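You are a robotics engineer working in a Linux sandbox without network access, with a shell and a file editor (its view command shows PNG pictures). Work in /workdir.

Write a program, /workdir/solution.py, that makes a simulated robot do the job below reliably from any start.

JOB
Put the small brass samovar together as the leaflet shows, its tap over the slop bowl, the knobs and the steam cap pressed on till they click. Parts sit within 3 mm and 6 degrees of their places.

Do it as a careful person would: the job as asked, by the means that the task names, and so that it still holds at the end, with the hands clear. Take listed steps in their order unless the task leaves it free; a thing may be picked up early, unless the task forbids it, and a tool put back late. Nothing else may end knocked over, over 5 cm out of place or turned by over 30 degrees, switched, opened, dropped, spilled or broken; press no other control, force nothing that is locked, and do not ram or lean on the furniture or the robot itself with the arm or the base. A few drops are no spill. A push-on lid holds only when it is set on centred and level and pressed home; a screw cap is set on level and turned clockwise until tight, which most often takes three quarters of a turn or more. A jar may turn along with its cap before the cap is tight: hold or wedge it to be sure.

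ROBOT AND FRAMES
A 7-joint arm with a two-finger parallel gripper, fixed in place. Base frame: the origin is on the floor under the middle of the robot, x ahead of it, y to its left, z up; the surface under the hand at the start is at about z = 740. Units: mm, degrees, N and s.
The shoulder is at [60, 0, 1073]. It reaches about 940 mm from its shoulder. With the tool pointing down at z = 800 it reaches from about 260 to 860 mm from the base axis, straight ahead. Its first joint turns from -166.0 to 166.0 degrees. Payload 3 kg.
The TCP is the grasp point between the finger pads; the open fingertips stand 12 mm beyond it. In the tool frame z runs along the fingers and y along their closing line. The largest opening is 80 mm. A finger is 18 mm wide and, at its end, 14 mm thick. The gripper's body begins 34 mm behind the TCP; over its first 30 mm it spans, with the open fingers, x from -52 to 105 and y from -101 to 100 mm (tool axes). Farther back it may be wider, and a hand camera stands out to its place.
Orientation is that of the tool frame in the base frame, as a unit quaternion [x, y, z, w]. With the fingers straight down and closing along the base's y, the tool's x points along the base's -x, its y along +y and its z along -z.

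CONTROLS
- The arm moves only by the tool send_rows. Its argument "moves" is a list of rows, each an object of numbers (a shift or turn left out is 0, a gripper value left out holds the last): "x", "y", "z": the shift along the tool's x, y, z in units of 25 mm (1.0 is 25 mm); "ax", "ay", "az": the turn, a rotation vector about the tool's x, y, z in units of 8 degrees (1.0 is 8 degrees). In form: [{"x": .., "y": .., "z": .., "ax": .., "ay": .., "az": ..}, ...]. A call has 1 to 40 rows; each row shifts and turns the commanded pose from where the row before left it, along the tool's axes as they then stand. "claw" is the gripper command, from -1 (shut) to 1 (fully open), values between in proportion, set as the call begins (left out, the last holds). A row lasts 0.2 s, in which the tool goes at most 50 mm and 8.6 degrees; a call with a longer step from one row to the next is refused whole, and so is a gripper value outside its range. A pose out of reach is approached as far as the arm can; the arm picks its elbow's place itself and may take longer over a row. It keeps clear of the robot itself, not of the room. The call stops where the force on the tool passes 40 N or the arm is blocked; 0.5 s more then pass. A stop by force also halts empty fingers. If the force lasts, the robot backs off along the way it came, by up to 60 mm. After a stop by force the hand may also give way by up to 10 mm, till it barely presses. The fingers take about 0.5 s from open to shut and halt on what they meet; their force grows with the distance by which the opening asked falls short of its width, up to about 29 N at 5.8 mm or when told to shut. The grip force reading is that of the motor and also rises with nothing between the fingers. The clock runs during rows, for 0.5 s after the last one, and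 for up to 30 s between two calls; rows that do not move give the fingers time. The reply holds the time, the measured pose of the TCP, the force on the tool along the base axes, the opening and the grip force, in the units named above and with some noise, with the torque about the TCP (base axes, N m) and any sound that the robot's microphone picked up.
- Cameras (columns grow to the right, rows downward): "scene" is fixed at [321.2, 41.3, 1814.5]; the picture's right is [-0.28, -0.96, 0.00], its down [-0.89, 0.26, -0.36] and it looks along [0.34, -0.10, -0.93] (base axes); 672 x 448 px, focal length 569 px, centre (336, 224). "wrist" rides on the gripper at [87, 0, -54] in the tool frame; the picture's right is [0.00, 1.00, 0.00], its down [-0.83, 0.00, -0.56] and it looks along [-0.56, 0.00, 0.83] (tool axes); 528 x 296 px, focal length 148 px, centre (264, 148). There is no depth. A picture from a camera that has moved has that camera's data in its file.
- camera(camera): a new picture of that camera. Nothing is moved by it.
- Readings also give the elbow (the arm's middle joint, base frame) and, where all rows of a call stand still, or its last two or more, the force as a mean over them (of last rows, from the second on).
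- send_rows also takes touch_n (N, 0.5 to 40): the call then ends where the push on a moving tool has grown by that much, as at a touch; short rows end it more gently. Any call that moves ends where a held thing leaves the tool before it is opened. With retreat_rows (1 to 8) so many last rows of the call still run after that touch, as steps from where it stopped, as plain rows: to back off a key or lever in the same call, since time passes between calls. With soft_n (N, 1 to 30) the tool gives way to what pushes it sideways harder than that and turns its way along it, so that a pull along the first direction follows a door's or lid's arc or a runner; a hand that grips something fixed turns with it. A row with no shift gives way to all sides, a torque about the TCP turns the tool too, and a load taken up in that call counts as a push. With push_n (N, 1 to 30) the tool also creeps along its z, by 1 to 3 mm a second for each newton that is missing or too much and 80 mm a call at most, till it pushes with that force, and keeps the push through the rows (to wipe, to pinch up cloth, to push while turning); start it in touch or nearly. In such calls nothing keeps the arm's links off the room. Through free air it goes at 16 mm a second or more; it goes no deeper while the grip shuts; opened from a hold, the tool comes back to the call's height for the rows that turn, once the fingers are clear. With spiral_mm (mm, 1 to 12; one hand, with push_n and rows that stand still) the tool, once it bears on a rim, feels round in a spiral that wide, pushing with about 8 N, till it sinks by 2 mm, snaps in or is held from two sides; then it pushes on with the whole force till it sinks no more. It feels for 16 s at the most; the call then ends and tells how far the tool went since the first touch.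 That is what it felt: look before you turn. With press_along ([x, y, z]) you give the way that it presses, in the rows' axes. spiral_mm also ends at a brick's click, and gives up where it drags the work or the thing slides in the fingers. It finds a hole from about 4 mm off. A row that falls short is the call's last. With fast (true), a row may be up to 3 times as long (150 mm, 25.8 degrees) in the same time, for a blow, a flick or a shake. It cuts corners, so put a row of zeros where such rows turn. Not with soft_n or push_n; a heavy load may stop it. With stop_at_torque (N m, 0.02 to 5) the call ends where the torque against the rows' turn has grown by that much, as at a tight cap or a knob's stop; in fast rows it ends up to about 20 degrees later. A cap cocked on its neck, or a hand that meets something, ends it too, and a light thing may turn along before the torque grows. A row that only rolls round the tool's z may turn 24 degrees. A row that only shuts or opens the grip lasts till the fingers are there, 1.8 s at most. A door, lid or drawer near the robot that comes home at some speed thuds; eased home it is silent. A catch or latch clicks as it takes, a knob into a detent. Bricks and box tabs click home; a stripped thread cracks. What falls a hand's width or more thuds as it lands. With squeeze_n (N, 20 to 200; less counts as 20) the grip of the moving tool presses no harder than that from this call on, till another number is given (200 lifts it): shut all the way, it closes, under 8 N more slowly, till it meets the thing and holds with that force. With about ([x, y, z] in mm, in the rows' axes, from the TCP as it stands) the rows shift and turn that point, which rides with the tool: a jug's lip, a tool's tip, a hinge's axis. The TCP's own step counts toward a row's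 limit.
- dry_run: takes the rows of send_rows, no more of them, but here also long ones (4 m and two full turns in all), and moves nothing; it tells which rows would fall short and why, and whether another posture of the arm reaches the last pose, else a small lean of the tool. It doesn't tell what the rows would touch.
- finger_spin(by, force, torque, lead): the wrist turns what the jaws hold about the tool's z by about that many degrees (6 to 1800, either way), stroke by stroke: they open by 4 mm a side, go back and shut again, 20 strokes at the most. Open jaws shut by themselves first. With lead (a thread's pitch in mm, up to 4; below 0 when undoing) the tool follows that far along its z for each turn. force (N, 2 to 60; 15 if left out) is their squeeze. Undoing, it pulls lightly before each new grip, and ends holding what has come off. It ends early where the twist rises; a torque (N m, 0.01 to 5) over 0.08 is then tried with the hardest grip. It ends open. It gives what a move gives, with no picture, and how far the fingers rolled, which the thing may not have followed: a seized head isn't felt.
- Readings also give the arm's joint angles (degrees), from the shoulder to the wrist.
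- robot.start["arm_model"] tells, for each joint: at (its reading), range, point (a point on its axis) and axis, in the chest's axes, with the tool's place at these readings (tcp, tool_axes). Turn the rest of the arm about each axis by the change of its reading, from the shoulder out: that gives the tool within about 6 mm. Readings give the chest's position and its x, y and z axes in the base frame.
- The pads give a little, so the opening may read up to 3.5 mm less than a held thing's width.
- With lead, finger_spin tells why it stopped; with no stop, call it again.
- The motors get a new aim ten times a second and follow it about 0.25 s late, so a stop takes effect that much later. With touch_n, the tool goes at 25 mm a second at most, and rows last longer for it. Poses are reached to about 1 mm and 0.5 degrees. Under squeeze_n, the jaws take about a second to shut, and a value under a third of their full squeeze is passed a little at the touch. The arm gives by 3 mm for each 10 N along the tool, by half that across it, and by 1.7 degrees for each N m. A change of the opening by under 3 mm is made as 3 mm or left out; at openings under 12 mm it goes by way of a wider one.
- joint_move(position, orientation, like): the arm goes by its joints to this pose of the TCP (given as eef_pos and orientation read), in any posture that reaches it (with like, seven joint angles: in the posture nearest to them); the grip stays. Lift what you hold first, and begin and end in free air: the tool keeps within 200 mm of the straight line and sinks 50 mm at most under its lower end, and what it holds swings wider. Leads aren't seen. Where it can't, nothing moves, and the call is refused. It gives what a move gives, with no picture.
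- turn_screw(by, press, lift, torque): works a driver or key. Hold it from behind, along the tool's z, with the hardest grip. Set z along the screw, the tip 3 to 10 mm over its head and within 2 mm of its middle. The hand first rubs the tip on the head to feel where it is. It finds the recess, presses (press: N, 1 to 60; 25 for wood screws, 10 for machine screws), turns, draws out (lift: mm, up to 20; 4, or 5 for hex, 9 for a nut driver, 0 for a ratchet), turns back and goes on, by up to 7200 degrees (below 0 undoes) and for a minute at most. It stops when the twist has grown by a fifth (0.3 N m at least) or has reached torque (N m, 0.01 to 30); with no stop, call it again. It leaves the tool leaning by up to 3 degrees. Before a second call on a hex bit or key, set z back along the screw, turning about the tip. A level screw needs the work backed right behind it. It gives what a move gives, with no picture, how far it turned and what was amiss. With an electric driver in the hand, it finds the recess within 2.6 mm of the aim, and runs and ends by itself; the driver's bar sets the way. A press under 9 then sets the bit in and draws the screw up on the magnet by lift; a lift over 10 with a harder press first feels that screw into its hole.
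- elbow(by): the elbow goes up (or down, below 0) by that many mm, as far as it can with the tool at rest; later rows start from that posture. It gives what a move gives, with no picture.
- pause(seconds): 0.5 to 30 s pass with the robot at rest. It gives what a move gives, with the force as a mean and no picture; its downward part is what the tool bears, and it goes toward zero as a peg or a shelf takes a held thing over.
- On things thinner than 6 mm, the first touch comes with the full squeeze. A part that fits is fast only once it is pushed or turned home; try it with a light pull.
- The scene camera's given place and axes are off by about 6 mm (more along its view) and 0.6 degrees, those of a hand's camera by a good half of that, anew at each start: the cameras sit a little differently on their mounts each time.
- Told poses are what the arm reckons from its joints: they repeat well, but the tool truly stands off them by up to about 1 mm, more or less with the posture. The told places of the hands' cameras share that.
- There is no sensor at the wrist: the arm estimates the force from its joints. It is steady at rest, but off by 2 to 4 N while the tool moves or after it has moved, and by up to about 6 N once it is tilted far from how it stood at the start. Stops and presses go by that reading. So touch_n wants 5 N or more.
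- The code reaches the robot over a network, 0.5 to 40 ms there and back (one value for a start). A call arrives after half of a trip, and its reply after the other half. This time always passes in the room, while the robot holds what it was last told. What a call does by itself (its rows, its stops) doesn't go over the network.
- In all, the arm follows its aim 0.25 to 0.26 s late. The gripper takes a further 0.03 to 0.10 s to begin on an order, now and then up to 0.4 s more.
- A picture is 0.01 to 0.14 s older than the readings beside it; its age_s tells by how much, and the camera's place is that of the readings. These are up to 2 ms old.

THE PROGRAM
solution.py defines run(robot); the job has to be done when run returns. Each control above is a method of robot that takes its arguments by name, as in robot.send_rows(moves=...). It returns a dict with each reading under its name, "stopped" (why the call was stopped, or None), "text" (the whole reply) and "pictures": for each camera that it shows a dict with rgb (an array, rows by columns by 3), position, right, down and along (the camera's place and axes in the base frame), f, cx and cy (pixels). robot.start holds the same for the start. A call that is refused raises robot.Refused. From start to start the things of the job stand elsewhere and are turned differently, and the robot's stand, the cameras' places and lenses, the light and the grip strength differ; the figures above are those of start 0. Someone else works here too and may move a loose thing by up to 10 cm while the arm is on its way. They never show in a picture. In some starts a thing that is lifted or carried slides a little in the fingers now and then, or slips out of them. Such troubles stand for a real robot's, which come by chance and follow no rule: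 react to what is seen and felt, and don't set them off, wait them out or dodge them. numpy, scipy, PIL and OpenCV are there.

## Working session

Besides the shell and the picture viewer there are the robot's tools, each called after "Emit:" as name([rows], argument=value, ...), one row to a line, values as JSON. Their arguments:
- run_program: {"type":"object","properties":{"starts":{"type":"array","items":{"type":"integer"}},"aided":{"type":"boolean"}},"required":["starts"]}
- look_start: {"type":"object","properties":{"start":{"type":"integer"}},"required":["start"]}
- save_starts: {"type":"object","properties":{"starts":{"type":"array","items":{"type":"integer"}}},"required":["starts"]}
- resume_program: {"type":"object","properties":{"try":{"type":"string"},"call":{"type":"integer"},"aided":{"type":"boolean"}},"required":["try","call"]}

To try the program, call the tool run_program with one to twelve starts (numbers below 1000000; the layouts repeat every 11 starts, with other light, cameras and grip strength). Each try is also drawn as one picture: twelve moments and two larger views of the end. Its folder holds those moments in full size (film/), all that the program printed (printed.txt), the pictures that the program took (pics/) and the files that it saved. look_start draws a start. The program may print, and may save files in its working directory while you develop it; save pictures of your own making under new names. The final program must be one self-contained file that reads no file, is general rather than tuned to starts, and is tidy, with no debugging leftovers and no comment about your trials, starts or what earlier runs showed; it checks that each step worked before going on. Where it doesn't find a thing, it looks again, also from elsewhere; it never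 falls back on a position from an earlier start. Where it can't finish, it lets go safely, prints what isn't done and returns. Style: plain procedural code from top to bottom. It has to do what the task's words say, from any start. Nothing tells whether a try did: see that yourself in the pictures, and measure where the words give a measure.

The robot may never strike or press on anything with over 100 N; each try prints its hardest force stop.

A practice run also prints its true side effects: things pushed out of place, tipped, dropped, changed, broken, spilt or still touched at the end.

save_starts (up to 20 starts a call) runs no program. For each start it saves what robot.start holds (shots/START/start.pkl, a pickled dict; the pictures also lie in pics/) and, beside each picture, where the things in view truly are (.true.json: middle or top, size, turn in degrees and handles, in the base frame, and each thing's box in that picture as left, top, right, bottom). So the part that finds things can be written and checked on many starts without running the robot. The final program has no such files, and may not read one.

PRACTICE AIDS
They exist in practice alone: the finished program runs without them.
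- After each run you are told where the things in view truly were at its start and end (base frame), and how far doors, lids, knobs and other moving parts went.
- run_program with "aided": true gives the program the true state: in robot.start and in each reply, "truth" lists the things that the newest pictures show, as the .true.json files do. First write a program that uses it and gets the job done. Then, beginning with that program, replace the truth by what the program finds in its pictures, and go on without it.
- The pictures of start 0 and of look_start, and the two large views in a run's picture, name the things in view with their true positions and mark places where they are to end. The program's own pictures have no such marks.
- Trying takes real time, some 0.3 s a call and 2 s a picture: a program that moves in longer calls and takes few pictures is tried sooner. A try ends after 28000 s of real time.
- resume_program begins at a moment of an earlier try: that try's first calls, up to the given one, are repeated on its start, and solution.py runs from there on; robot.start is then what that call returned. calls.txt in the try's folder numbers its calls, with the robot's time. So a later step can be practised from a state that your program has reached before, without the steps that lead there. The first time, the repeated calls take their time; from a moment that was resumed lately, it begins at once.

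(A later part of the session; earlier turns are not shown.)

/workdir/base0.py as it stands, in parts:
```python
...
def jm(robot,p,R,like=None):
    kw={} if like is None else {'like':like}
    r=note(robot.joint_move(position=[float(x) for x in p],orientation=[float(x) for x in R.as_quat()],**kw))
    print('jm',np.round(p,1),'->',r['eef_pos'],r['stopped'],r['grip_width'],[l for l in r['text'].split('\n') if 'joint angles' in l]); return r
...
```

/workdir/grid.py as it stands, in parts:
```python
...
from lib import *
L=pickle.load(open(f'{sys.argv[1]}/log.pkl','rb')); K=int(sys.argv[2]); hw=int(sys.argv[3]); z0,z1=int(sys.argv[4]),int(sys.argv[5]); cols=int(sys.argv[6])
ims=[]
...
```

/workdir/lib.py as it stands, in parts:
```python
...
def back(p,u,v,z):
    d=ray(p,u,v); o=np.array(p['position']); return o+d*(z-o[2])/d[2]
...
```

View /workdir/pics/b.png

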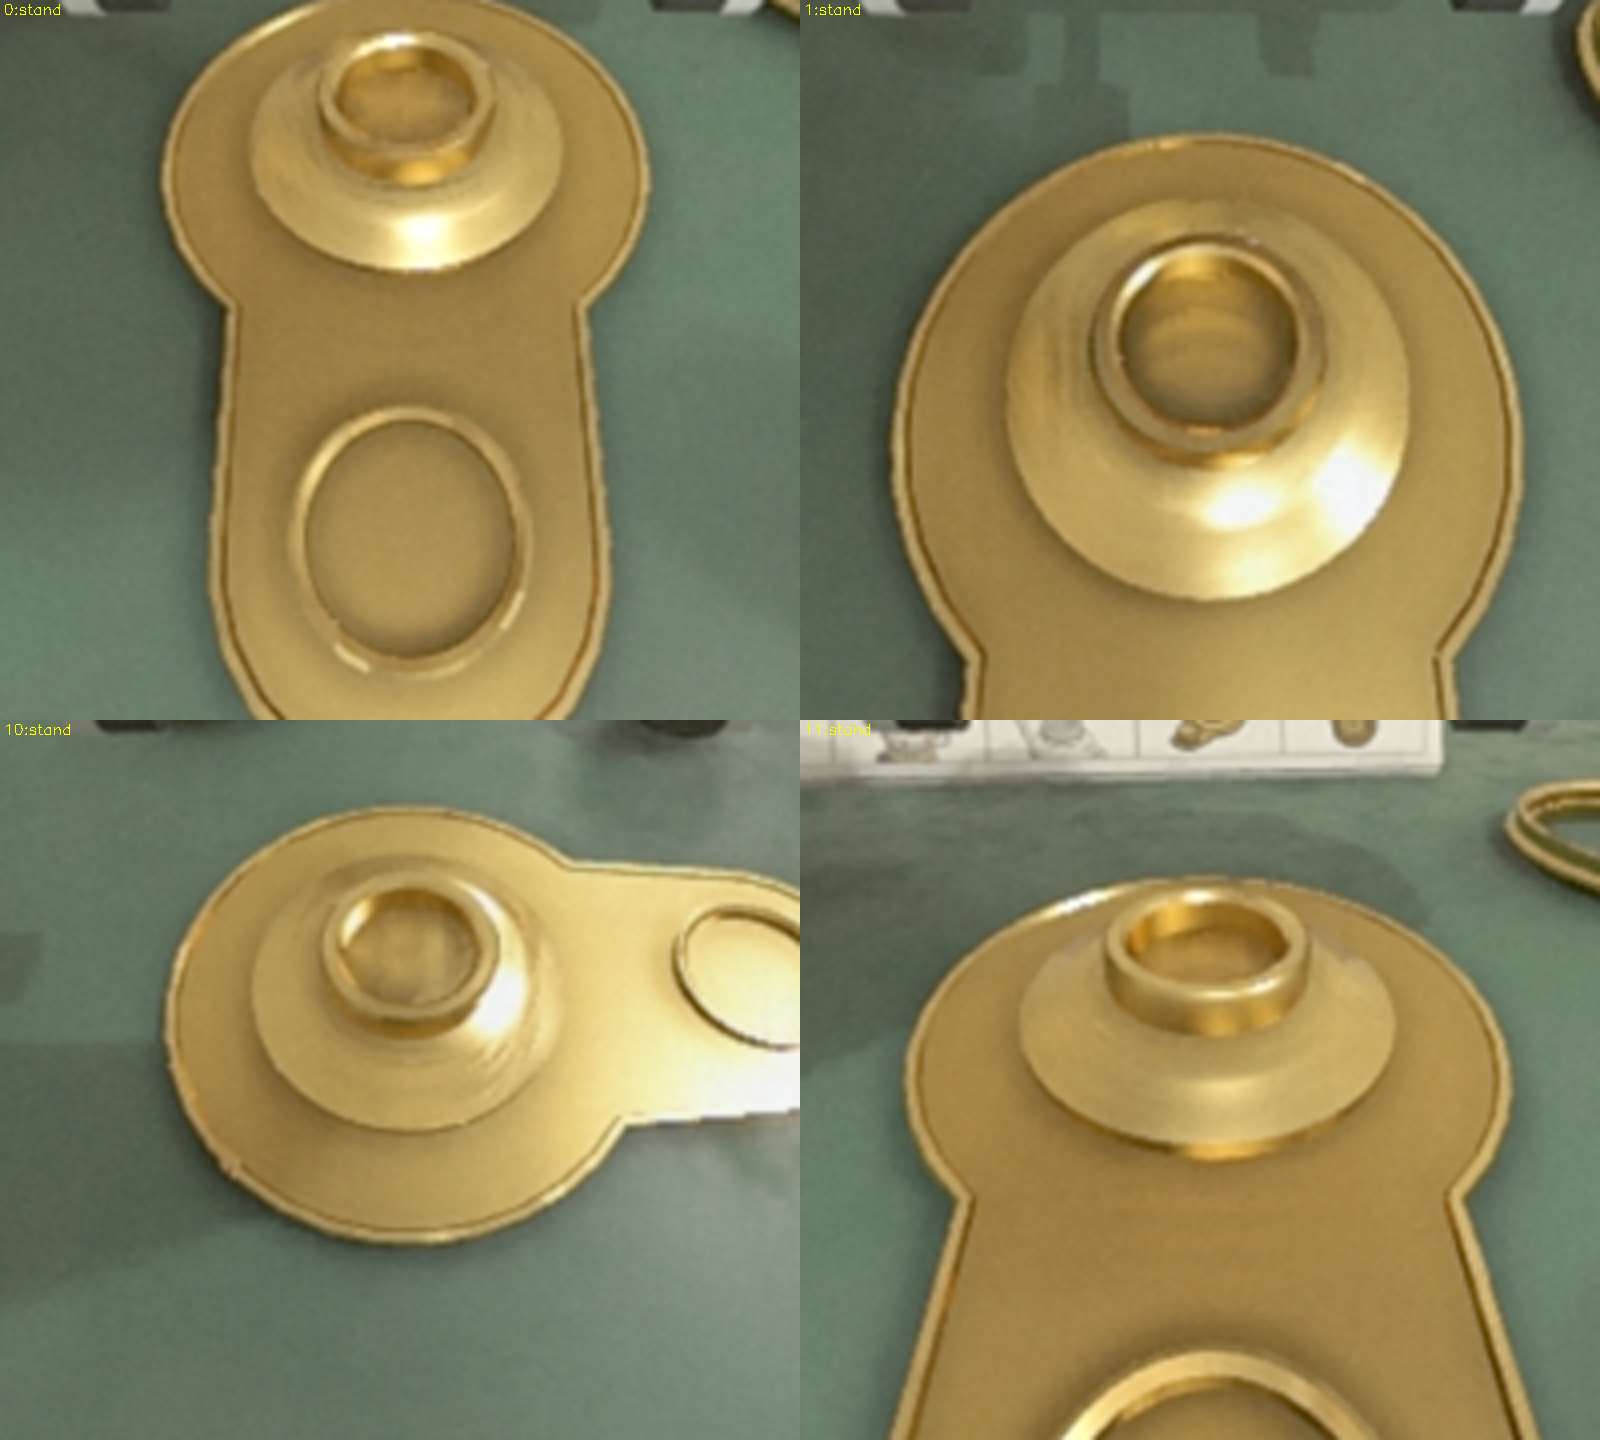

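View /workdir/pics/c.png

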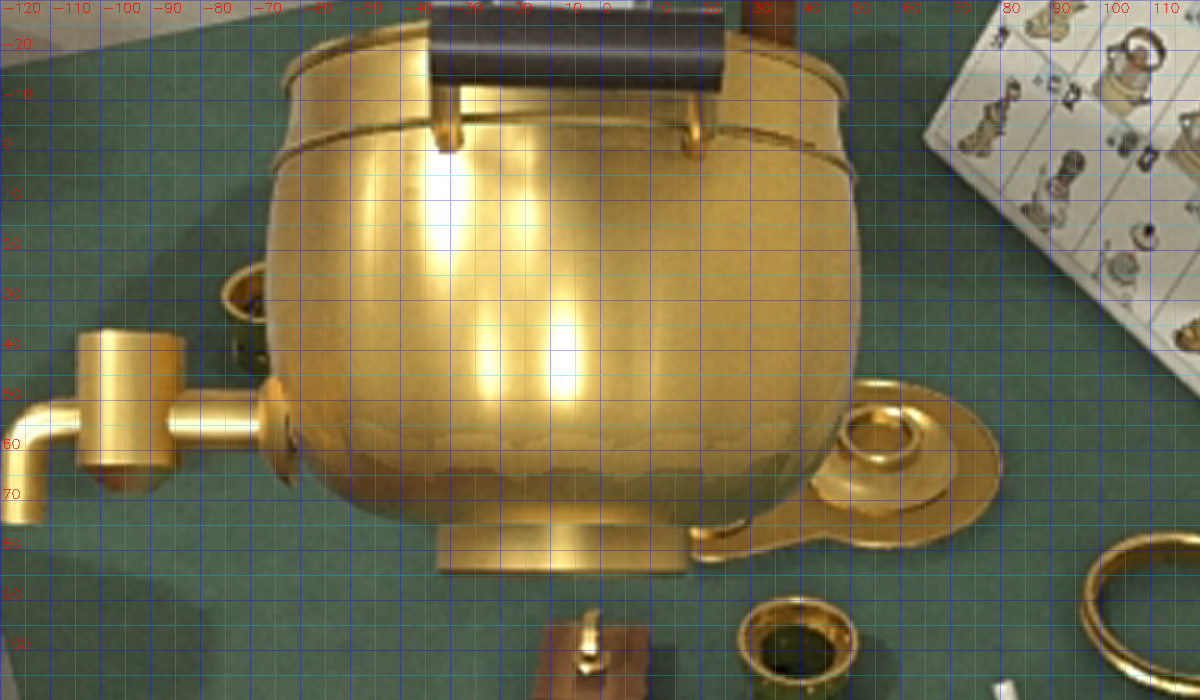

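View /workdir/pics/a.png

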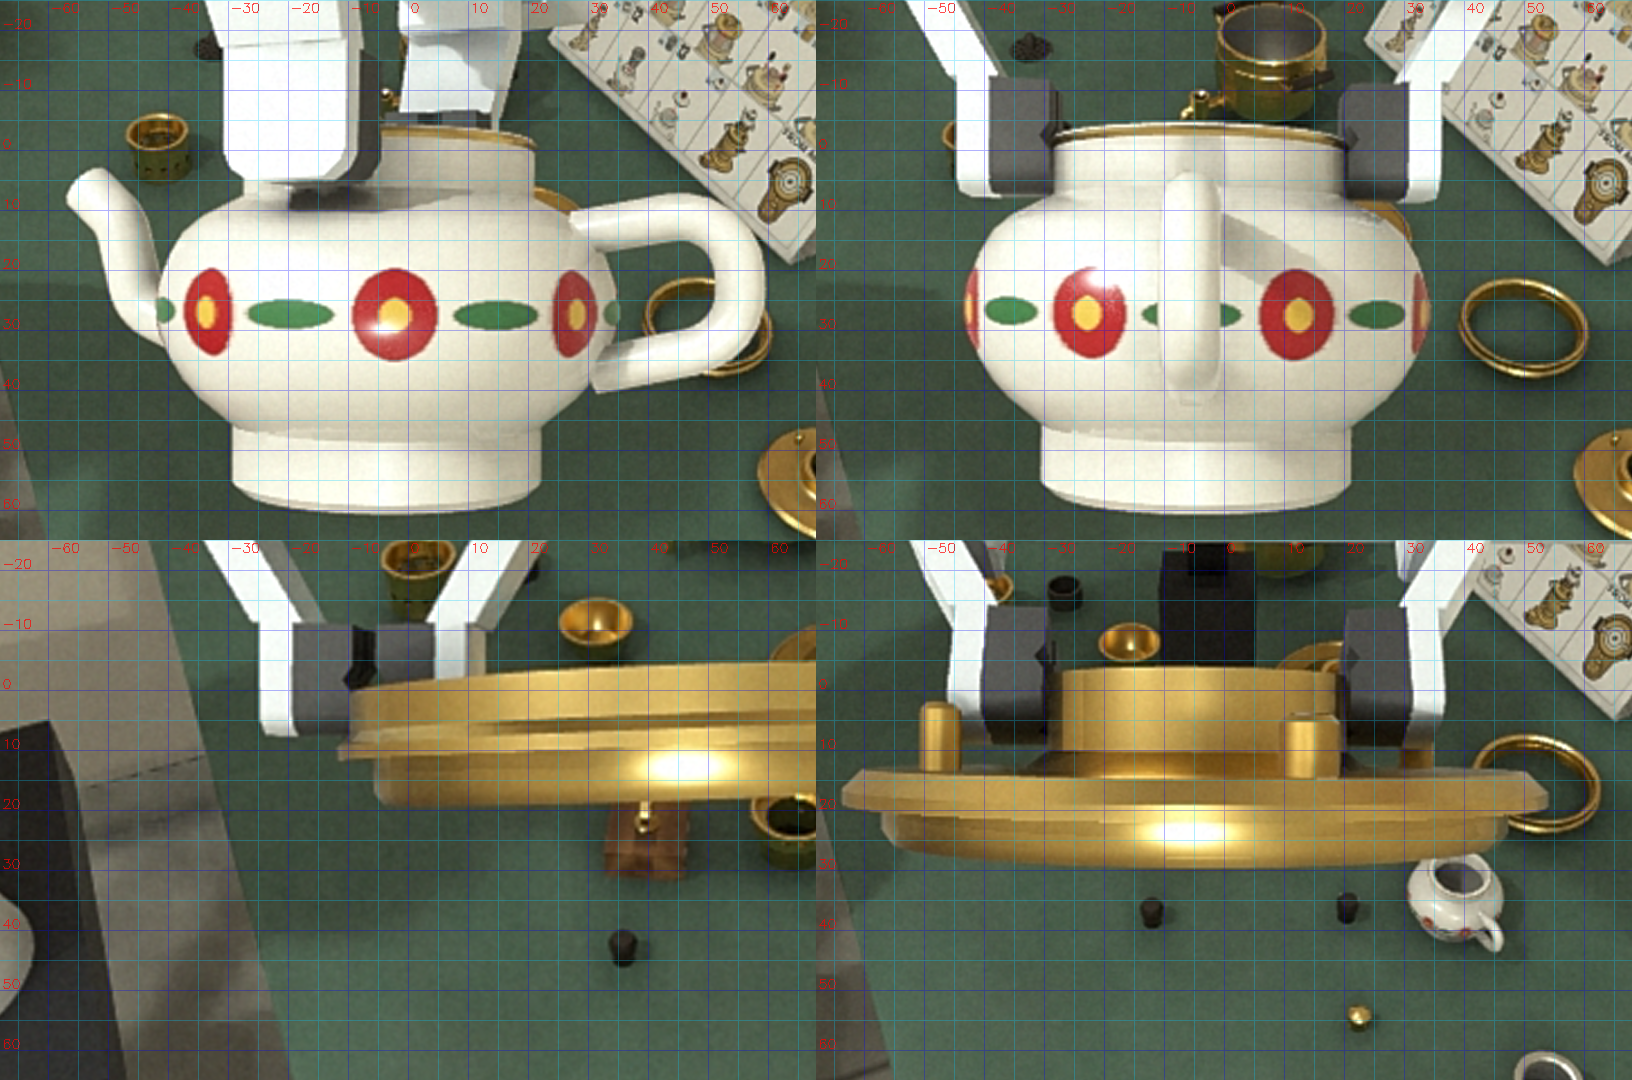

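```bash
mkdir -p /workdir/src; cd /workdir/src; cat > a_head.py <<'E'
"""Assemble the small brass samovar in the order of its leaflet.

Every part is modelled as a few solids of revolution. The models are fitted to the edges in the
pictures: to find a part, to see how it lies in the fingers, and to check that it sits in its place.
Poses are 4 x 4 matrices in the base frame; lengths are in mm, angles in degrees.
"""
import cv2
import numpy as np
from scipy.spatial.transform import Rotation

E
cat > b_models.py <<'E'
# ---------------------------------------------------------------- the parts
# A part's frame has its origin under its axis and z up; in the finished samovar its x points to the back.

TABLE = 740.0
BOWL_RING = (-103.0, 0.0)
TAP = (-85.0, 0.0)
PINS = ((0.0, 42.0), (0.0, -42.0))
VENT = (39.5, 7.0)


def solid(colour, profile, origin=(0, 0, 0), axis=(0, 0, 1), arc=(0, 360)):
    """A solid of revolution from its section, a list of (radius, height) running anticlockwise."""
    section = np.array(profile, float)
    frame = np.eye(4)
    frame[:3, :3] = Rotation.align_vectors([axis], [(0, 0, 1)])[0].as_matrix()
    frame[:3, 3] = origin
    filled = np.zeros((int(section[:, 1].max() * 4) + 8, int(section[:, 0].max() * 4) + 8), np.uint8)
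    widened = np.where(section[:, :1] > 0, section, section - (2, 0))
    cv2.fillPoly(filled, [np.round((widened * 4 + (0, 3)) * 16).astype(np.int32)], 1, shift=4)
    filled = cv2.erode(filled, np.ones((5, 5), np.uint8)).astype(bool)
    return {"colour": colour, "section": section, "frame": frame, "filled": filled, "arc": arc}


def rod(colour, start, end, radius):
    axis = np.subtract(end, start)
    length = np.linalg.norm(axis)
    return solid(colour, [(0, 0), (radius, 0), (radius, length), (0, length)], start, axis / length)


def bent_rod(colour, points, radius):
    return [rod(colour, a, b, radius) for a, b in zip(points, points[1:])]


MODELS = {
    "stand": [
        solid("brass", [(0, 0), (70, 0), (70, 4), (0, 4)], arc=(-141, 141)),
        solid("brass", [(0, 0), (45, 0), (45, 8), (23.5, 17), (23.5, 26), (18.7, 26), (18.7, 18), (0, 18)]),
        solid("brass", [(0, 0), (40, 0), (40, 4), (0, 4)], (*BOWL_RING, 0), arc=(90, 270)),
        solid("brass", [(21.5, 1), (24.5, 1), (24.5, 7), (21.5, 7)], (*BOWL_RING, 0)),
        rod("brass", (-56, 41, 2), (-103, 38, 2), 2), rod("brass", (-56, -41, 2), (-103, -38, 2), 2)],
    "slop bowl": [solid("brass", [(0, 0), (20, 0), (20.5, 7), (29, 25), (29, 27), (26, 27), (17, 4), (0, 4)])],
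    "ash cup": [solid("dark", [(0, 0), (17, 0), (18, 1.5), (18, 22), (15, 22), (15, 3), (0, 3)])],
    "collar": [solid("brass", [(24.5, 0), (29.3, 0), (28.6, 5), (28.6, 42), (29.5, 42), (29.5, 44), (25.5, 44),
                               (25.5, 29), (20, 29), (20, 26), (24.5, 24)])],
    "grate": [solid("dark", [(0, 0), (24.3, 0), (24.3, 4), (6, 4), (6, 21), (4, 23), (0, 23)])],
    "body": [
        solid("brass", [(16, 0), (24.7, 0), (24.7, 9.5), (33, 12), (42, 17), (49, 24), (54.5, 34), (57, 45),
                        (57.7, 56), (57, 68), (55.5, 79), (54.5, 93), (55, 96), (50.2, 96), (50.2, 80), (54, 56),
                        (51, 36), (42, 21), (23, 14), (23, 24), (19.8, 24), (19.8, 12), (16, 12)]),
        solid("brass", [(0, 16), (10.2, 21), (10.2, 47.5), (6.3, 47.5), (6.3, 26), (0, 26)], (*TAP, 0)),
        rod("brass", (-50, 0, 30), (-78, 0, 30), 5),
        *bent_rod("brass", [(-92, 0, 30), (-102, 0, 29.5), (-106, 0, 24), (-106, 0, 9.5)], 4),
        rod("dark", (-23, 78, 86), (23, 78, 86), 6.5), rod("dark", (-23, -78, 86), (23, -78, 86), 6.5)],
    "tube": [solid("copper", [(16, 0), (19, 0), (19, 137), (16, 137)])],
    "key": [
        solid("brass", [(0, 0), (4.3, 0), (5.5, 2), (5.5, 20), (9, 20), (9, 23), (5, 25), (0, 25)]),
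        rod("brass", (-3, 0, 38.3), (3, 0, 38.3), 13.7)],
    "ring": [solid("brass", [(47, 0), (49.7, 1), (49.7, 7), (55.5, 7), (55.5, 9), (53.3, 9), (53.3, 17), (49.3, 17),
                             (49.3, 9), (47, 9)])],
    "lid": [
        solid("brass", [(45, 0), (48.5, 1), (48.5, 7), (55, 7), (55, 9), (52, 11.5), (28, 12.5), (23.5, 15),
                        (23.5, 26), (20, 26), (20, 7), (45, 7)]),
        rod("brass", (*PINS[0], 10), (*PINS[0], 22), 3.2), rod("brass", (*PINS[1], 10), (*PINS[1], 22), 3.2),
        rod("brass", (*VENT, 10), (*VENT, 21), 4.5)],
    "knob": [solid("dark", [(3.7, 0), (8, 0), (7.3, 5), (9.3, 13), (9.2, 18), (6.5, 22), (0, 22), (0, 12), (3.7, 12)])],
    "steam cap": [solid("brass", [(5, 0), (7.8, 0), (7.8, 13.3), (3, 17), (0, 17), (0, 11), (5, 11)])],
    "crown": [solid("brass", [(19.7, 0), (22.8, 0), (22.8, 19.5), (30, 25.5), (30, 40), (26, 40), (26, 29),
                              (19.7, 29)])],
    "teapot": [
        solid("white", [(0, 0), (24.5, 0), (24.5, 10), (31, 16), (35, 22), (36, 28), (35, 34), (32, 41), (26, 46),
                        (23.5, 47.5), (23.5, 56), (19.5, 56), (19.5, 46), (32, 30), (22, 12), (0, 12)]),
        *bent_rod("white", [(0, 32, 24), (0, 45, 29), (0, 50, 44), (0, 57, 51)], 4),
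        *bent_rod("white", [(0, -30, 42), (0, -50, 44), (0, -58, 37), (0, -58, 29), (0, -52, 23), (0, -32, 20)], 4)],
    "sieve": [solid("white", [(0, 0), (15, 0), (17.2, 4), (18.5, 29), (23, 29), (23, 40), (17.5, 40), (15, 4), (0, 4)])],
    "china lid": [
        solid("white", [(0, 0), (15.5, 0), (16.5, 2), (16.5, 7), (23, 7), (23, 9), (17, 13), (6, 14.5), (0, 14.5)]),
        solid("red", [(0, 12), (5.5, 12), (7, 19), (7, 25), (4, 28), (0, 28)])],
}

E
cat > c_vision.py <<'E'
# ---------------------------------------------------------------- poses and pictures

def pose(position=(0, 0, 0), yaw=0.0, pitch=0.0):
    """A pose turned by yaw about z and then leaning by pitch, so that its -z points forward along its x."""
    matrix = np.eye(4)
    matrix[:3, :3] = Rotation.from_euler("ZY", [yaw, -pitch], degrees=True).as_matrix()
    matrix[:3, 3] = position
    return matrix


def twist(step):
    """The small motion given by three shifts and a rotation vector."""
    matrix = np.eye(4)
    matrix[:3, :3] = Rotation.from_rotvec(step[3:], degrees=True).as_matrix()
    matrix[:3, 3] = step[:3]
    return matrix


def inverse(matrix):
    return np.linalg.inv(matrix)


def carry(matrix, points):
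    return np.asarray(points, float) @ matrix[:3, :3].T + matrix[:3, 3]


def yaw_of(matrix):
    return np.degrees(np.arctan2(-matrix[0, 1], matrix[1, 1]))


def tilt_of(matrix):
    return np.degrees(np.arccos(np.clip(matrix[2, 2], -1, 1)))


def wrapped(angle, period=360.0):
    return (angle + period / 2) % period - period / 2


def prepare(picture, correction, hand=None, opening=0.0):
    """A picture with its corrected camera pose and its colour gradients at twice the resolution."""
    told = np.eye(4)
    told[:3] = np.array([picture[key] for key in ("right", "down", "along", "position")]).T
    told[:3, :3] = Rotation.from_matrix(told[:3, :3]).as_matrix()
    rgb = np.asarray(picture["rgb"], np.float32) / 255
    gain = np.clip(0.36 / np.median(rgb[..., 1]), 0.7, 2.0)
    rough = np.log(cv2.GaussianBlur(rgb, (0, 0), 0.6) * gain + 0.12)
    channels = np.dstack([rough.mean(axis=2), 2.5 * (rough[..., 0] - rough[..., 1]), 1.6 * (rough[..., 2] - rough[..., 1])])
    fine = cv2.resize(channels.astype(np.float32), None, fx=2, fy=2, interpolation=cv2.INTER_CUBIC)
    gx, gy = cv2.Scharr(fine, -1, 1, 0, scale=1 / 16), cv2.Scharr(fine, -1, 0, 1, scale=1 / 16)
    tensor = np.dstack([(gx * gx - gy * gy).sum(axis=2), 2 * (gx * gy).sum(axis=2)])
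    return {"told": told, "camera": told @ correction, "f": picture["f"], "rgb": rgb, "tensor": tensor,
            "centre": np.array([picture["cx"], picture["cy"]]) - 0.5, "hand": hand, "opening": opening}


def project(view, points):
    local = carry(inverse(view["camera"]), points)
    return view["centre"] + view["f"] * local[..., :2] / np.maximum(local[..., 2:], 1.0)


def onto_plane(view, pixels, height):
    """Where the rays through these pixels meet a level plane."""
    flat = (np.asarray(pixels, float) - view["centre"]) / view["f"]
    rays = np.concatenate([flat, np.ones_like(flat[..., :1])], axis=-1) @ view["camera"][:3, :3].T
    eye = view["camera"][:3, 3]
    return eye + rays * (height - eye[2]) / np.minimum(rays[..., 2:], -1e-3)


def in_frame(view, pixels, margin=3):
    size = np.array(view["rgb"].shape[1::-1])
    return ((pixels > margin) & (pixels < size - 1 - margin)).all(axis=-1)


def sample(image, pixels):
    """Interpolated image values at an array of pixel positions of shape (rows, columns, 2)."""
    return cv2.remap(image, pixels.astype(np.float32), None, cv2.INTER_LINEAR)


def edge_strength(view, pixels, normals):
    """The colour change per pixel across the given normals, less the change along them."""
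    tensor = sample(view["tensor"], pixels * 2 + 0.5)
    nx, ny = normals[..., 0], normals[..., 1]
    return np.sqrt(np.maximum(tensor[..., 0] * (nx * nx - ny * ny) + tensor[..., 1] * 2 * nx * ny, 0))


# ---------------------------------------------------------------- what a model shows to a camera

def solid_edges(piece, eye, spacing):
    """Points along a solid's creases and outlines as seen from eye, with their tangents and outline flags."""
    section = piece["section"]
    eye = carry(inverse(piece["frame"]), eye)
    reach, bearing = np.hypot(eye[0], eye[1]), np.arctan2(eye[1], eye[0])
    sides = np.roll(section, -1, axis=0) - section
    lengths = np.linalg.norm(sides, axis=1)
    normals = np.stack([sides[:, 1], -sides[:, 0]], axis=1) / lengths[:, None]
    start, end = np.radians(piece["arc"])
    rows = []
    for i, (r, z) in enumerate(section):
        if r > 0:
            count = int(np.clip(r * (end - start) / spacing, 12, 120))
            a = start + (np.arange(count) + 0.5) * (end - start) / count
            facing = [n[0] * (reach * np.cos(a - bearing) - r) + n[1] * (eye[2] - z) > 0 for n in normals[[i - 1, i]]]
            outline = facing[0] != facing[1]
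            keep = outline | (facing[0] & (normals[i - 1] @ normals[i] < 0.8))
            rows.append(np.stack([r * np.cos(a), r * np.sin(a), z + 0 * a, -np.sin(a), np.cos(a), 0 * a, outline], 1)[keep])
        along = normals[i, 0] * reach
        offset = normals[i, 0] * r + normals[i, 1] * (z - eye[2])
        if abs(offset) < abs(along) and r + section[(i + 1) % len(section), 0] > 0 and end - start > 6:
            count = max(1, round(lengths[i] / spacing))
            rr, zz = (section[i] + sides[i] * ((np.arange(count) + 0.5) / count)[:, None]).T
            dr, dz = sides[i] / lengths[i]
            for a in bearing + np.arccos(offset / along) * np.array([-1, 1]):
                rest = np.tile([dr * np.cos(a), dr * np.sin(a), dz, 1], (count, 1))
                rows.append(np.column_stack([rr * np.cos(a), rr * np.sin(a), zz, rest]))
    rows = np.vstack(rows)
    return carry(piece["frame"], rows[:, :3]), rows[:, 3:6] @ piece["frame"][:3, :3].T, rows[:, 6] > 0


def hidden(view, points, things):
    """Which points the given (name, pose) pairs or the gripper hide from the camera."""
    rays = view["camera"][:3, 3] - points
    distances = np.linalg.norm(rays, axis=1, keepdims=True)
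    rays = rays / distances
    covered = np.zeros(len(points), bool)
    for name, where in things:
        for piece in MODELS[name]:
            into = inverse(where @ piece["frame"])
            origins, directions = carry(into, points), rays @ into[:3, :3].T
            radius, height = piece["section"].max(axis=0)
            middle = (np.array([0, 0, height / 2]) - origins)
            nearest = (middle * directions).sum(axis=1)
            half = np.sqrt(np.maximum(radius ** 2 + height ** 2 / 4 - (middle ** 2).sum(axis=1) + nearest ** 2, 0))
            test = np.flatnonzero((half > 0) & (nearest + half > 0) & ~covered)
            first, last = np.maximum(nearest - half, 0.3)[test, None], (nearest + half)[test, None]
            steps = first + (last - first) * np.linspace(0, 1, int(np.hypot(2 * radius, height) / 1.5) + 4)
            x, y, z = (origins[test, k, None] + steps * directions[test, k, None] for k in range(3))
            rows = np.clip(z * 4 + 3.5, 0, piece["filled"].shape[0] - 1).astype(int)
            columns = np.minimum(np.hypot(x, y) * 4 + 0.5, piece["filled"].shape[1] - 1).astype(int)
            covered[test] = piece["filled"][rows, columns].any(axis=1)
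    if view["hand"] is not None:
        into = inverse(view["hand"])
        eye, ends = carry(into, view["camera"][:3, 3]), carry(into, points)
        for plane in (-10.0, -5.0, 0.0, 5.0, 10.0):
            share = (plane - eye[0]) / np.where(abs(ends[:, 0] - eye[0]) > 1e-6, ends[:, 0] - eye[0], 1e-6)
            _, y, z = (eye + share[:, None] * (ends - eye)).T
            beyond = abs(y) - view["opening"] / 2
            flare = np.clip((z - 8) * 0.7, 0, 13)
            finger = (z > -10.5) & (beyond > np.minimum(flare, 3) - 1.0) & (beyond < 14.5 + flare)
            covered |= (share > 0) & (share < 1.03) & (finger | ((z > 31) & (abs(y) < 105)))
    return covered


def visible_edges(view, name, where, others=(), spacing=None):
    """A model's edge points that the camera sees: points and tangents in its own frame, and outline flags."""
    eye = view["camera"][:3, 3]
    spacing = spacing or 1.5 * np.linalg.norm(eye - where[:3, 3]) / view["f"]
    found = [solid_edges(piece, carry(inverse(where), eye), spacing) for piece in MODELS[name]]
    points, tangents, outline = (np.concatenate(column) for column in zip(*found))
    placed = carry(where, points)
    keep = in_frame(view, project(view, placed))
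    keep[keep] = ~hidden(view, placed[keep], [(name, where), *others])
    return points[keep], tangents[keep], outline[keep]


def pixels_and_normals(view, where, points, tangents):
    pixels = project(view, carry(where, points))
    along = project(view, carry(where, points + 0.1 * tangents)) - pixels
    along /= np.linalg.norm(along, axis=1, keepdims=True) + 1e-9
    return pixels, along[:, ::-1] * (1, -1)


def nearest_edges(view, pixels, normals, reach):
    """How far along its normal the nearest picture edge lies from each pixel, and that edge's strength."""
    offsets = np.arange(-reach - 0.25, reach + 0.3, 0.25)
    profile = edge_strength(view, pixels[:, None] + offsets[:, None] * normals[:, None], normals[:, None])
    before, middle, after = profile[:, :-2], profile[:, 1:-1], profile[:, 2:]
    merit = ((middle > before) & (middle >= after)) * np.sqrt(middle) * np.exp(-(offsets[1:-1] / reach) ** 2 * 1.5)
    rows, best = np.arange(len(pixels)), merit.argmax(axis=1)
    a, b, c = before[rows, best], middle[rows, best], after[rows, best]
    shift = offsets[best + 1] + 0.125 * (a - c) / np.minimum(a - 2 * b + c, -1e-9)
    found = merit[rows, best] > 0
    return np.where(found, shift, 0), np.where(found, b, 0)


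def clarity(strength):
    """An edge's strength on a scale from 0 (grain) to 1 (plain to see)."""
    return strength ** 2 / (strength ** 2 + 0.05 ** 2)

E
cat > ../dev.py <<'E'
import pickle,glob,sys,time,json,re
for _f in sorted(glob.glob('/workdir/src/[a-e]_*.py')): exec(compile(open(_f).read(),_f,'exec'))
FLIP=np.diag([-1.,1,-1,1])
def loadlog(run):
    return pickle.load(open(glob.glob(f'/workdir/runs/{run:03d}_*')[0]+'/log.pkl','rb'))
def oldview(p,corr=np.eye(4)):
    H=np.eye(4); H[:3,:3]=Rotation.from_quat(p['quat']).as_matrix(); H[:3,3]=p['tcp']
    return prepare(p,corr,H@FLIP if p['cam']=='wrist' else None,p['width'])
def overlay(view,things,K=4,half=None,tag='',others=()):
    im=(255*np.clip(view['rgb'][:,:,::-1],0,1)**0.8).astype(np.uint8)
    im=cv2.resize(im,None,fx=K,fy=K,interpolation=cv2.INTER_CUBIC); allp=[]
    for n,T in things:
        P,t,o=visible_edges(view,n,T,[x for x in things if x[1] is not T]+list(others))
        if not len(P): continue
        px=project(view,carry(T,P)); allp.append(px)
        for q,oo in zip((px+.5)*K-.5,o): cv2.circle(im,(int(q[0]*16),int(q[1]*16)),14,(0,0,255) if oo else (255,80,0),-1,cv2.LINE_AA,4)
    if half:
        px=np.vstack(allp) if allp else view['centre'][None]; c=(px.min(0)+px.max(0))/2*K
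        im=cv2.getRectSubPix(im,(2*half,2*half),(float(int(c[0])+.5),float(int(c[1])+.5)))
    if view['f']<200: im=im[::-1,::-1].copy()
    cv2.putText(im,tag,(3,14),0,.5,(0,255,255),1)
    return im
def sheet(ims,cols,out='/workdir/pics/a.png'):
    ims=list(ims)
    while len(ims)%cols: ims.append(ims[0]*0)
    cv2.imwrite(out,np.vstack([np.hstack(ims[i:i+cols]) for i in range(0,len(ims),cols)]))
np.set_printoptions(precision=2,suppress=True,linewidth=170)
E
cd ..; cat > t1.py <<'E'
from dev import *
L=loadlog(7)
T=pose((749.5,12,740),0)
t=time.time()
sheet([overlay(oldview(L[i]),[('stand',T)],3,260,str(i)) for i in (0,2,5,9,10,11)],3); print(time.time()-t)
E
python3 t1.py
```

```text
0.4167180061340332
```

View /workdir/pics/a.png

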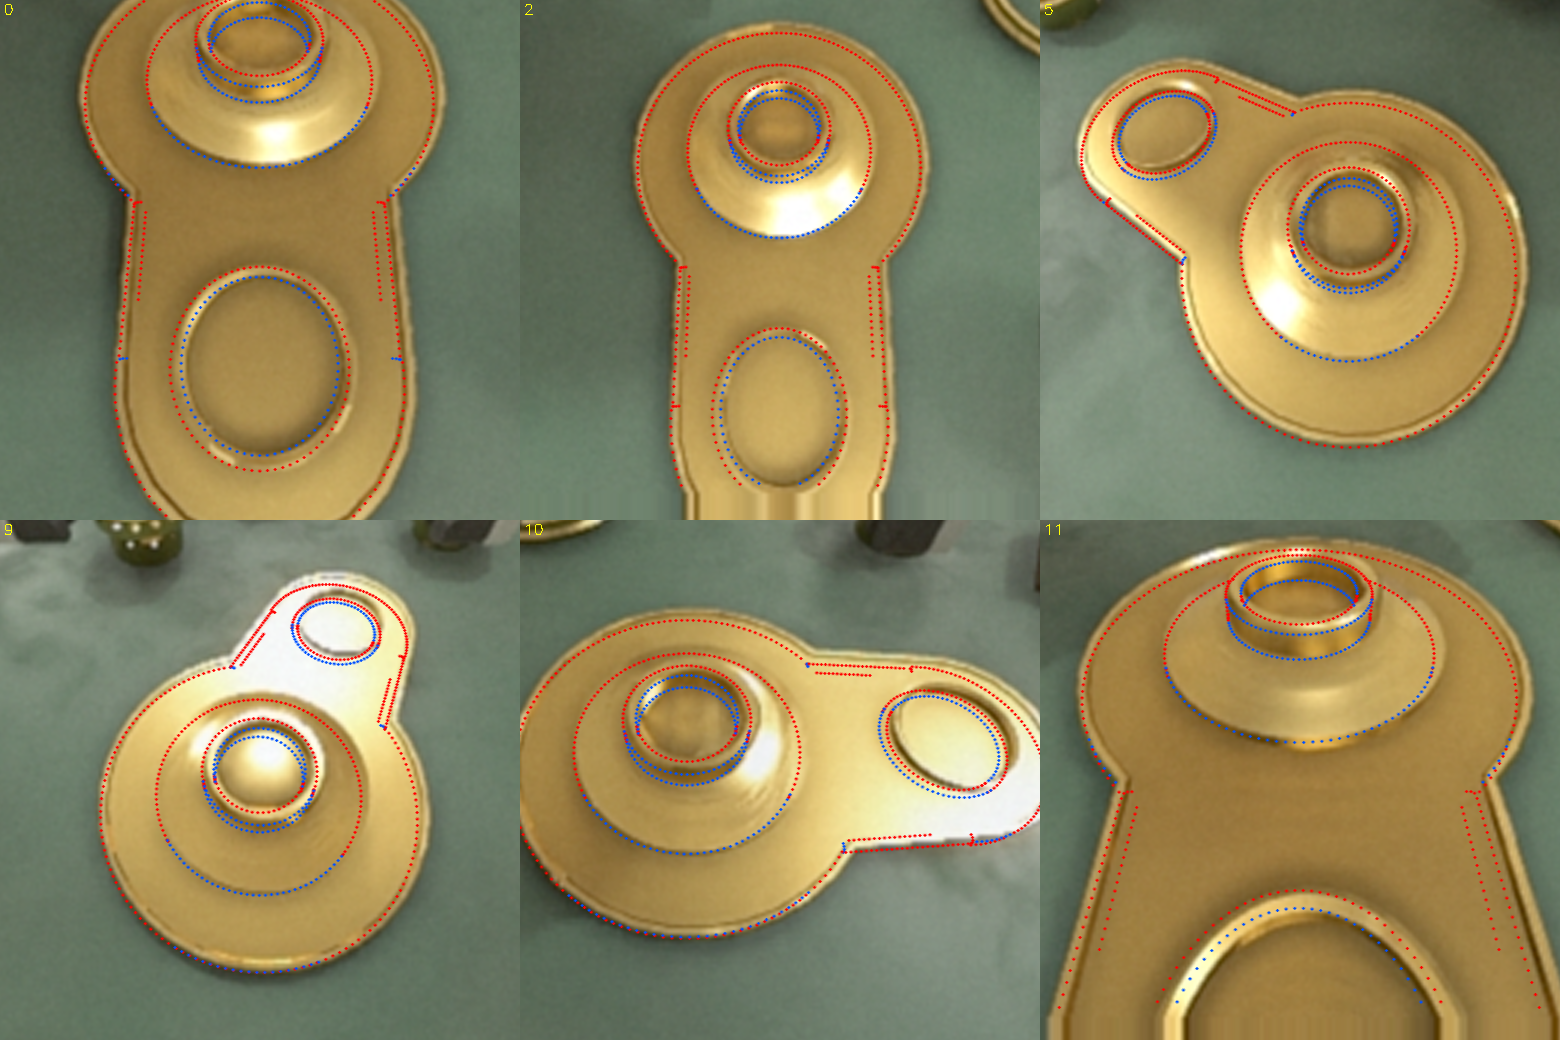

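```bash
cd /workdir/src; cat > d_fit.py <<'E'
# ---------------------------------------------------------------- fitting a model to pictures

def edge_scores(view, poses, points, tangents):
    """How well the edge points match the picture for each of many poses that lie close together."""
    _, normals = pixels_and_normals(view, poses[len(poses) // 2], points, tangents)
    pixels = project(view, np.einsum("kij,nj->kni", poses[:, :3, :3], points) + poses[:, None, :3, 3])
    return np.sqrt(np.minimum(edge_strength(view, pixels, normals), 0.25)).mean(axis=1)


def search(view, name, where, span, turns=(0,), others=(), axes=((1, 0, 0), (0, 1, 0))):
    """The best pose on a grid of shifts along two axes, for each of some turns about the part's own axis."""
    pixel = np.linalg.norm(view["camera"][:3, 3] - where[:3, 3]) / view["f"]
    count = int(span / pixel / 0.8) + 1
    grid = np.mgrid[-count:count + 1, -count:count + 1].reshape(2, -1).T * span / count
    best = (0.0, where)
    for turn in turns:
        turned = where @ pose(yaw=turn)
        points, tangents, _ = visible_edges(view, name, turned, others)
        if len(points) < 8:
            continue
        every = len(points) // 350 + 1
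        poses = np.repeat(turned[None], len(grid), axis=0)
        poses[:, :3, 3] += grid @ np.array(axes, float)
        scores = edge_scores(view, poses, points[::every], tangents[::every])
        if scores.max() > best[0]:
            best = (scores.max(), poses[scores.argmax()])
    return best[1]


def edge_equations(view, where, points, tangents, reach):
    """Each point's distance to its picture edge, that match's weight, and the distance's slope per mm of motion."""
    pixels, normals = pixels_and_normals(view, where, points, tangents)
    shift, strength = nearest_edges(view, pixels, normals, reach)
    local = carry(inverse(view["camera"]) @ where, points)
    slope = np.column_stack([normals, -(normals * local[:, :2]).sum(axis=1) / local[:, 2]]) * view["f"] / local[:, 2:]
    weight = clarity(strength) / (1 + (shift / (0.3 * reach)) ** 2) ** 2
    return shift, weight, slope @ view["camera"][:3, :3].T


def motion_slopes(slope, placed, frame):
    """Turn slopes per mm in the base frame into slopes per shift along, and degree about, the axes of a frame."""
    slope = slope @ frame[:3, :3]
    return np.hstack([slope, np.radians(np.cross(carry(inverse(frame), placed), slope))])


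def refine(views, name, where, freedom, others=(), pivot=None, reaches=(2.5, 2, 1.5, 1.5, 1.25)):
    """Pull a pose onto the picture edges. Freedom is how far it may well be off: three shifts and three turns,
    in the part's own frame or in the pivot's. Gives the pose and the share of edge points that found their edge."""
    freedom, total = np.array(freedom, float), np.zeros(6)
    pivot = where if pivot is None else pivot
    first, match = where, 0.0
    for number, reach in enumerate(reaches):
        if number in (0, 2):
            seen = [(view, *visible_edges(view, name, where, others)[:2]) for view in views]
            seen = [entry for entry in seen if len(entry[1]) >= 8]
        if not seen:
            return where, 0.0
        normal, right, weights = np.eye(6), -total.copy(), []
        for view, points, tangents in seen:
            shift, weight, slope = edge_equations(view, where, points, tangents, reach)
            rows = motion_slopes(slope, carry(where, points), pivot) * freedom
            normal += rows.T @ (rows * weight[:, None])
            right += rows.T @ (shift * weight)
            weights.append(weight)
        total += np.linalg.solve(normal, right)
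        where = pivot @ twist(total * freedom) @ inverse(pivot) @ first
        match = np.concatenate(weights).mean()
    return where, match

E
cd ..; cat > ba.py <<'E'
from dev import *
import copy
def rebuild(piece,section,frame):
    q=solid(piece['colour'],section,arc=piece['arc']); q['frame']=frame; piece.update(q)
def bundle(insts,corr,geom={},reaches=(3,3,2.5,2,2,1.5,1.5,1.25,1.25),corrsig=(4,4,4,.6,.6,.6),verbose=True):
    """insts: dict(name,T,free,views=[(view,key)],others). geom: name -> sigma dict"""
    keys=sorted({k for I in insts for v,k in I['views']}); idx={}; sig=[]
    def add(k,s): idx[k]=slice(len(sig),len(sig)+len(s)); sig.extend(s)
    for k in keys: add(('c',k),corrsig if not str(k).startswith('s') else [0]*6); corr.setdefault(k,np.eye(4))
    for i,I in enumerate(insts): add(('i',i),I['free'])
    for n,g in geom.items():
        for j,pc in enumerate(MODELS[n]):
            S=np.full(pc['section'].shape,float(g.get(('s',j),g.get('s',0) if j==0 else 0))); S[pc['section'][:,0]==0,0]=0; 
            if j==0: S[pc['section'][:,1]==0,1]=0
            for (jj,v,c) in g.get('fix',[]):
                if jj==j: S[v,c]=0
            add((n,j,'s'),S.ravel()); add((n,j,'o'),g.get(('o',j),[0]*3))
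    sig=np.array(sig,float); tot=np.zeros(len(sig))
    for reach in reaches:
        A=np.eye(len(sig)); b=-tot.copy(); stat=[]
        for i,I in enumerate(insts):
            n,T=I['name'],I['T']; I['q']=[]
            for v,k in I['views']:
                v['camera']=v['told']@corr[k]; eye=v['camera'][:3,3]
                sp=1.5*np.linalg.norm(eye-T[:3,3])/v['f']; ws=[]
                for j,pc in enumerate(MODELS[n]):
                    P,t,o=solid_edges(pc,carry(inverse(T),eye),sp); W=carry(T,P)
                    keep=in_frame(v,project(v,W))
                    if keep.any(): keep[keep]=~hidden(v,W[keep],[(n,T)]+list(I.get('others',[])))
                    if keep.sum()<2: continue
                    P,t,W=P[keep],t[keep],W[keep]
                    sh,w,sl=edge_equations(v,T,P,t,reach*(2 if I.get('big') else 1)); ws.append(w); w=w*I.get('w',1)
                    J=np.zeros((len(P),len(sig)))
                    J[:,idx[('c',k)]]=-motion_slopes(sl,W,v['camera']); J[:,idx[('i',i)]]=motion_slopes(sl,W,T)
                    if n in geom:
                        F=T@pc['frame']; loc=carry(inverse(F),W); r=np.hypot(loc[:,0],loc[:,1]); sl2=sl@F[:3,:3]
                        dr=(sl2[:,0]*loc[:,0]+sl2[:,1]*loc[:,1])/np.maximum(r,1e-6); dz=sl2[:,2]
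                        S=pc['section']; D=np.roll(S,-1,0)-S; q=np.stack([r,loc[:,2]],1)[:,None]-S
                        f=np.clip((q*D).sum(2)/(D*D).sum(1),0,1); e=np.linalg.norm(q-f[...,None]*D,axis=2).argmin(1); f=f[np.arange(len(e)),e]
                        G=np.zeros((len(P),len(S),2)); rr=np.arange(len(P))
                        for ee,ff in ((e,1-f),((e+1)%len(S),f)): G[rr,ee,0]+=ff*dr; G[rr,ee,1]+=ff*dz
                        J[:,idx[(n,j,'s')]]=G.reshape(len(P),-1); J[:,idx[(n,j,'o')]]=sl@T[:3,:3]
                    J*=sig; A+=J.T@(J*w[:,None]); b+=J.T@(sh*w)
                I['q'].append(np.concatenate(ws).mean() if ws else 0)
        d=np.linalg.solve(A,b); tot+=d; d=d*sig
        for k in keys: corr[k]=corr[k]@twist(d[idx[('c',k)]])
        for i,I in enumerate(insts): I['T']=I['T']@twist(d[idx[('i',i)]])
        for n in geom:
            for j,pc in enumerate(MODELS[n]):
                fr=pc['frame'].copy(); fr[:3,3]+=d[idx[(n,j,'o')]]
                rebuild(pc,np.maximum(pc['section']+d[idx[(n,j,'s')]].reshape(-1,2),0),fr)
    for I in insts:
        for v,k in I['views']: v['camera']=v['told']@corr[k]
    if verbose:
        for k in keys:
            if not str(k).startswith('s'): print('corr',k,corr[k][:3,3],Rotation.from_matrix(corr[k][:3,:3]).as_rotvec(degrees=True))
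        for I in insts: print(I['name'],I['T'][:3,3],round(yaw_of(I['T']),2),round(tilt_of(I['T']),1),np.array(I['q']))
        for n in geom:
            for j,pc in enumerate(MODELS[n]):
                if sig[idx[(n,j,'s')]].any() or sig[idx[(n,j,'o')]].any(): print(n,j,pc['frame'][:3,3],' '.join(f'({a:.1f},{b:.1f})' for a,b in pc['section']))
    return corr
E
python3 - <<'E'
import re
s=open('/workdir/src/b_models.py').read()
s=s.replace('''        solid("brass", [(0, 0), (70, 0), (70, 4), (0, 4)], arc=(-141, 141)),''','''        solid("brass", [(0, 0), (70, 0), (70, 6), (67.5, 6), (67.5, 4), (0, 4)], arc=(-141, 141)),''')
s=s.replace('''solid("brass", [(0, 0), (40, 0), (40, 4), (0, 4)], (*BOWL_RING, 0), arc=(90, 270))''','''solid("brass", [(0, 0), (40, 0), (40, 6), (37.5, 6), (37.5, 4), (0, 4)], (*BOWL_RING, 0), arc=(90, 270))''')
s=s.replace('''rod("brass", (-56, 41, 2), (-103, 38, 2), 2), rod("brass", (-56, -41, 2), (-103, -38, 2), 2)''','''rod("brass", (-57, 40.7, 4.7), (-102, 38.7, 4.7), 1.3), rod("brass", (-57, -40.7, 4.7), (-102, -38.7, 4.7), 1.3)''')
open('/workdir/src/b_models.py','w').write(s)
E
cat > t2.py <<'E'
from ba import *
L=loadlog(7)
T=pose((749.5,12,740),0)
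V=[oldview(L[i]) for i in range(12)]
c=np.eye(4)
I=dict(name='stand',T=T,free=[2,2,0,0,0,1],views=[(v,7) for v in V])
corr=bundle([I],{},reaches=(5,5,4,4,3,3,2,2))
corr=bundle([I],corr,{'stand':{'s':1,('s',1):1,('s',2):1,('s',3):1,('o',2):[1,0,0],('o',3):[1,0,0],('o',4):[0,1,1],('o',5):[0,1,1],'fix':[(0,1,0),(0,2,0),(2,1,0),(2,1,1)]}},reaches=[2]*6+[1.5]*6+[1.25]*4)
sheet([overlay(V[i],[('stand',I['T'])],3,260,str(i)) for i in (0,2,5,9,10,11)],3)
pickle.dump(corr,open('corr.pkl','wb'))
E
time python3 t2.py
```

```text
corr 7 [ 2.78 -0.9   4.3 ] [ 0.56 -0.44 -0.27]
stand [749.27  12.48 740.  ] 0.19 0.0 [0.33 0.31 0.32 0.38 0.39 0.42 0.32 0.4  0.36 0.35 0.39 0.3 ]
corr 7 [ 3.46 -1.27  4.36] [ 0.53 -0.58 -0.35]
stand [749.22  12.55 740.  ] 0.17 0.0 [0.3  0.25 0.26 0.29 0.32 0.3  0.24 0.31 0.29 0.25 0.39 0.3 ]
stand 0 [0. 0. 0.] (0.0,0.0) (70.0,0.0) (70.0,6.8) (67.9,4.7) (67.9,4.3) (0.0,4.0)
stand 1 [0. 0. 0.] (0.0,0.0) (44.9,0.0) (45.3,8.8) (23.9,16.3) (23.1,26.5) (18.8,24.9) (18.8,17.4) (0.0,18.0)
stand 2 [-102.8    0.     0. ] (0.0,0.0) (40.0,0.0) (40.0,6.0) (37.7,5.2) (37.8,4.8) (0.0,4.0)
stand 3 [-102.81    0.      0.  ] (21.5,1.0) (24.4,1.0) (24.1,7.7) (21.1,7.2)
stand 4 [-57.    41.19   4.37] (0.0,0.0) (1.3,0.0) (1.3,45.0) (0.0,45.0)
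stand 5 [-57.   -41.19   5.01] (0.0,0.0) (1.3,0.0) (1.3,45.0) (0.0,45.0)
real	0m4.025s
user	0m6.371s
sys	0m0.152s
```

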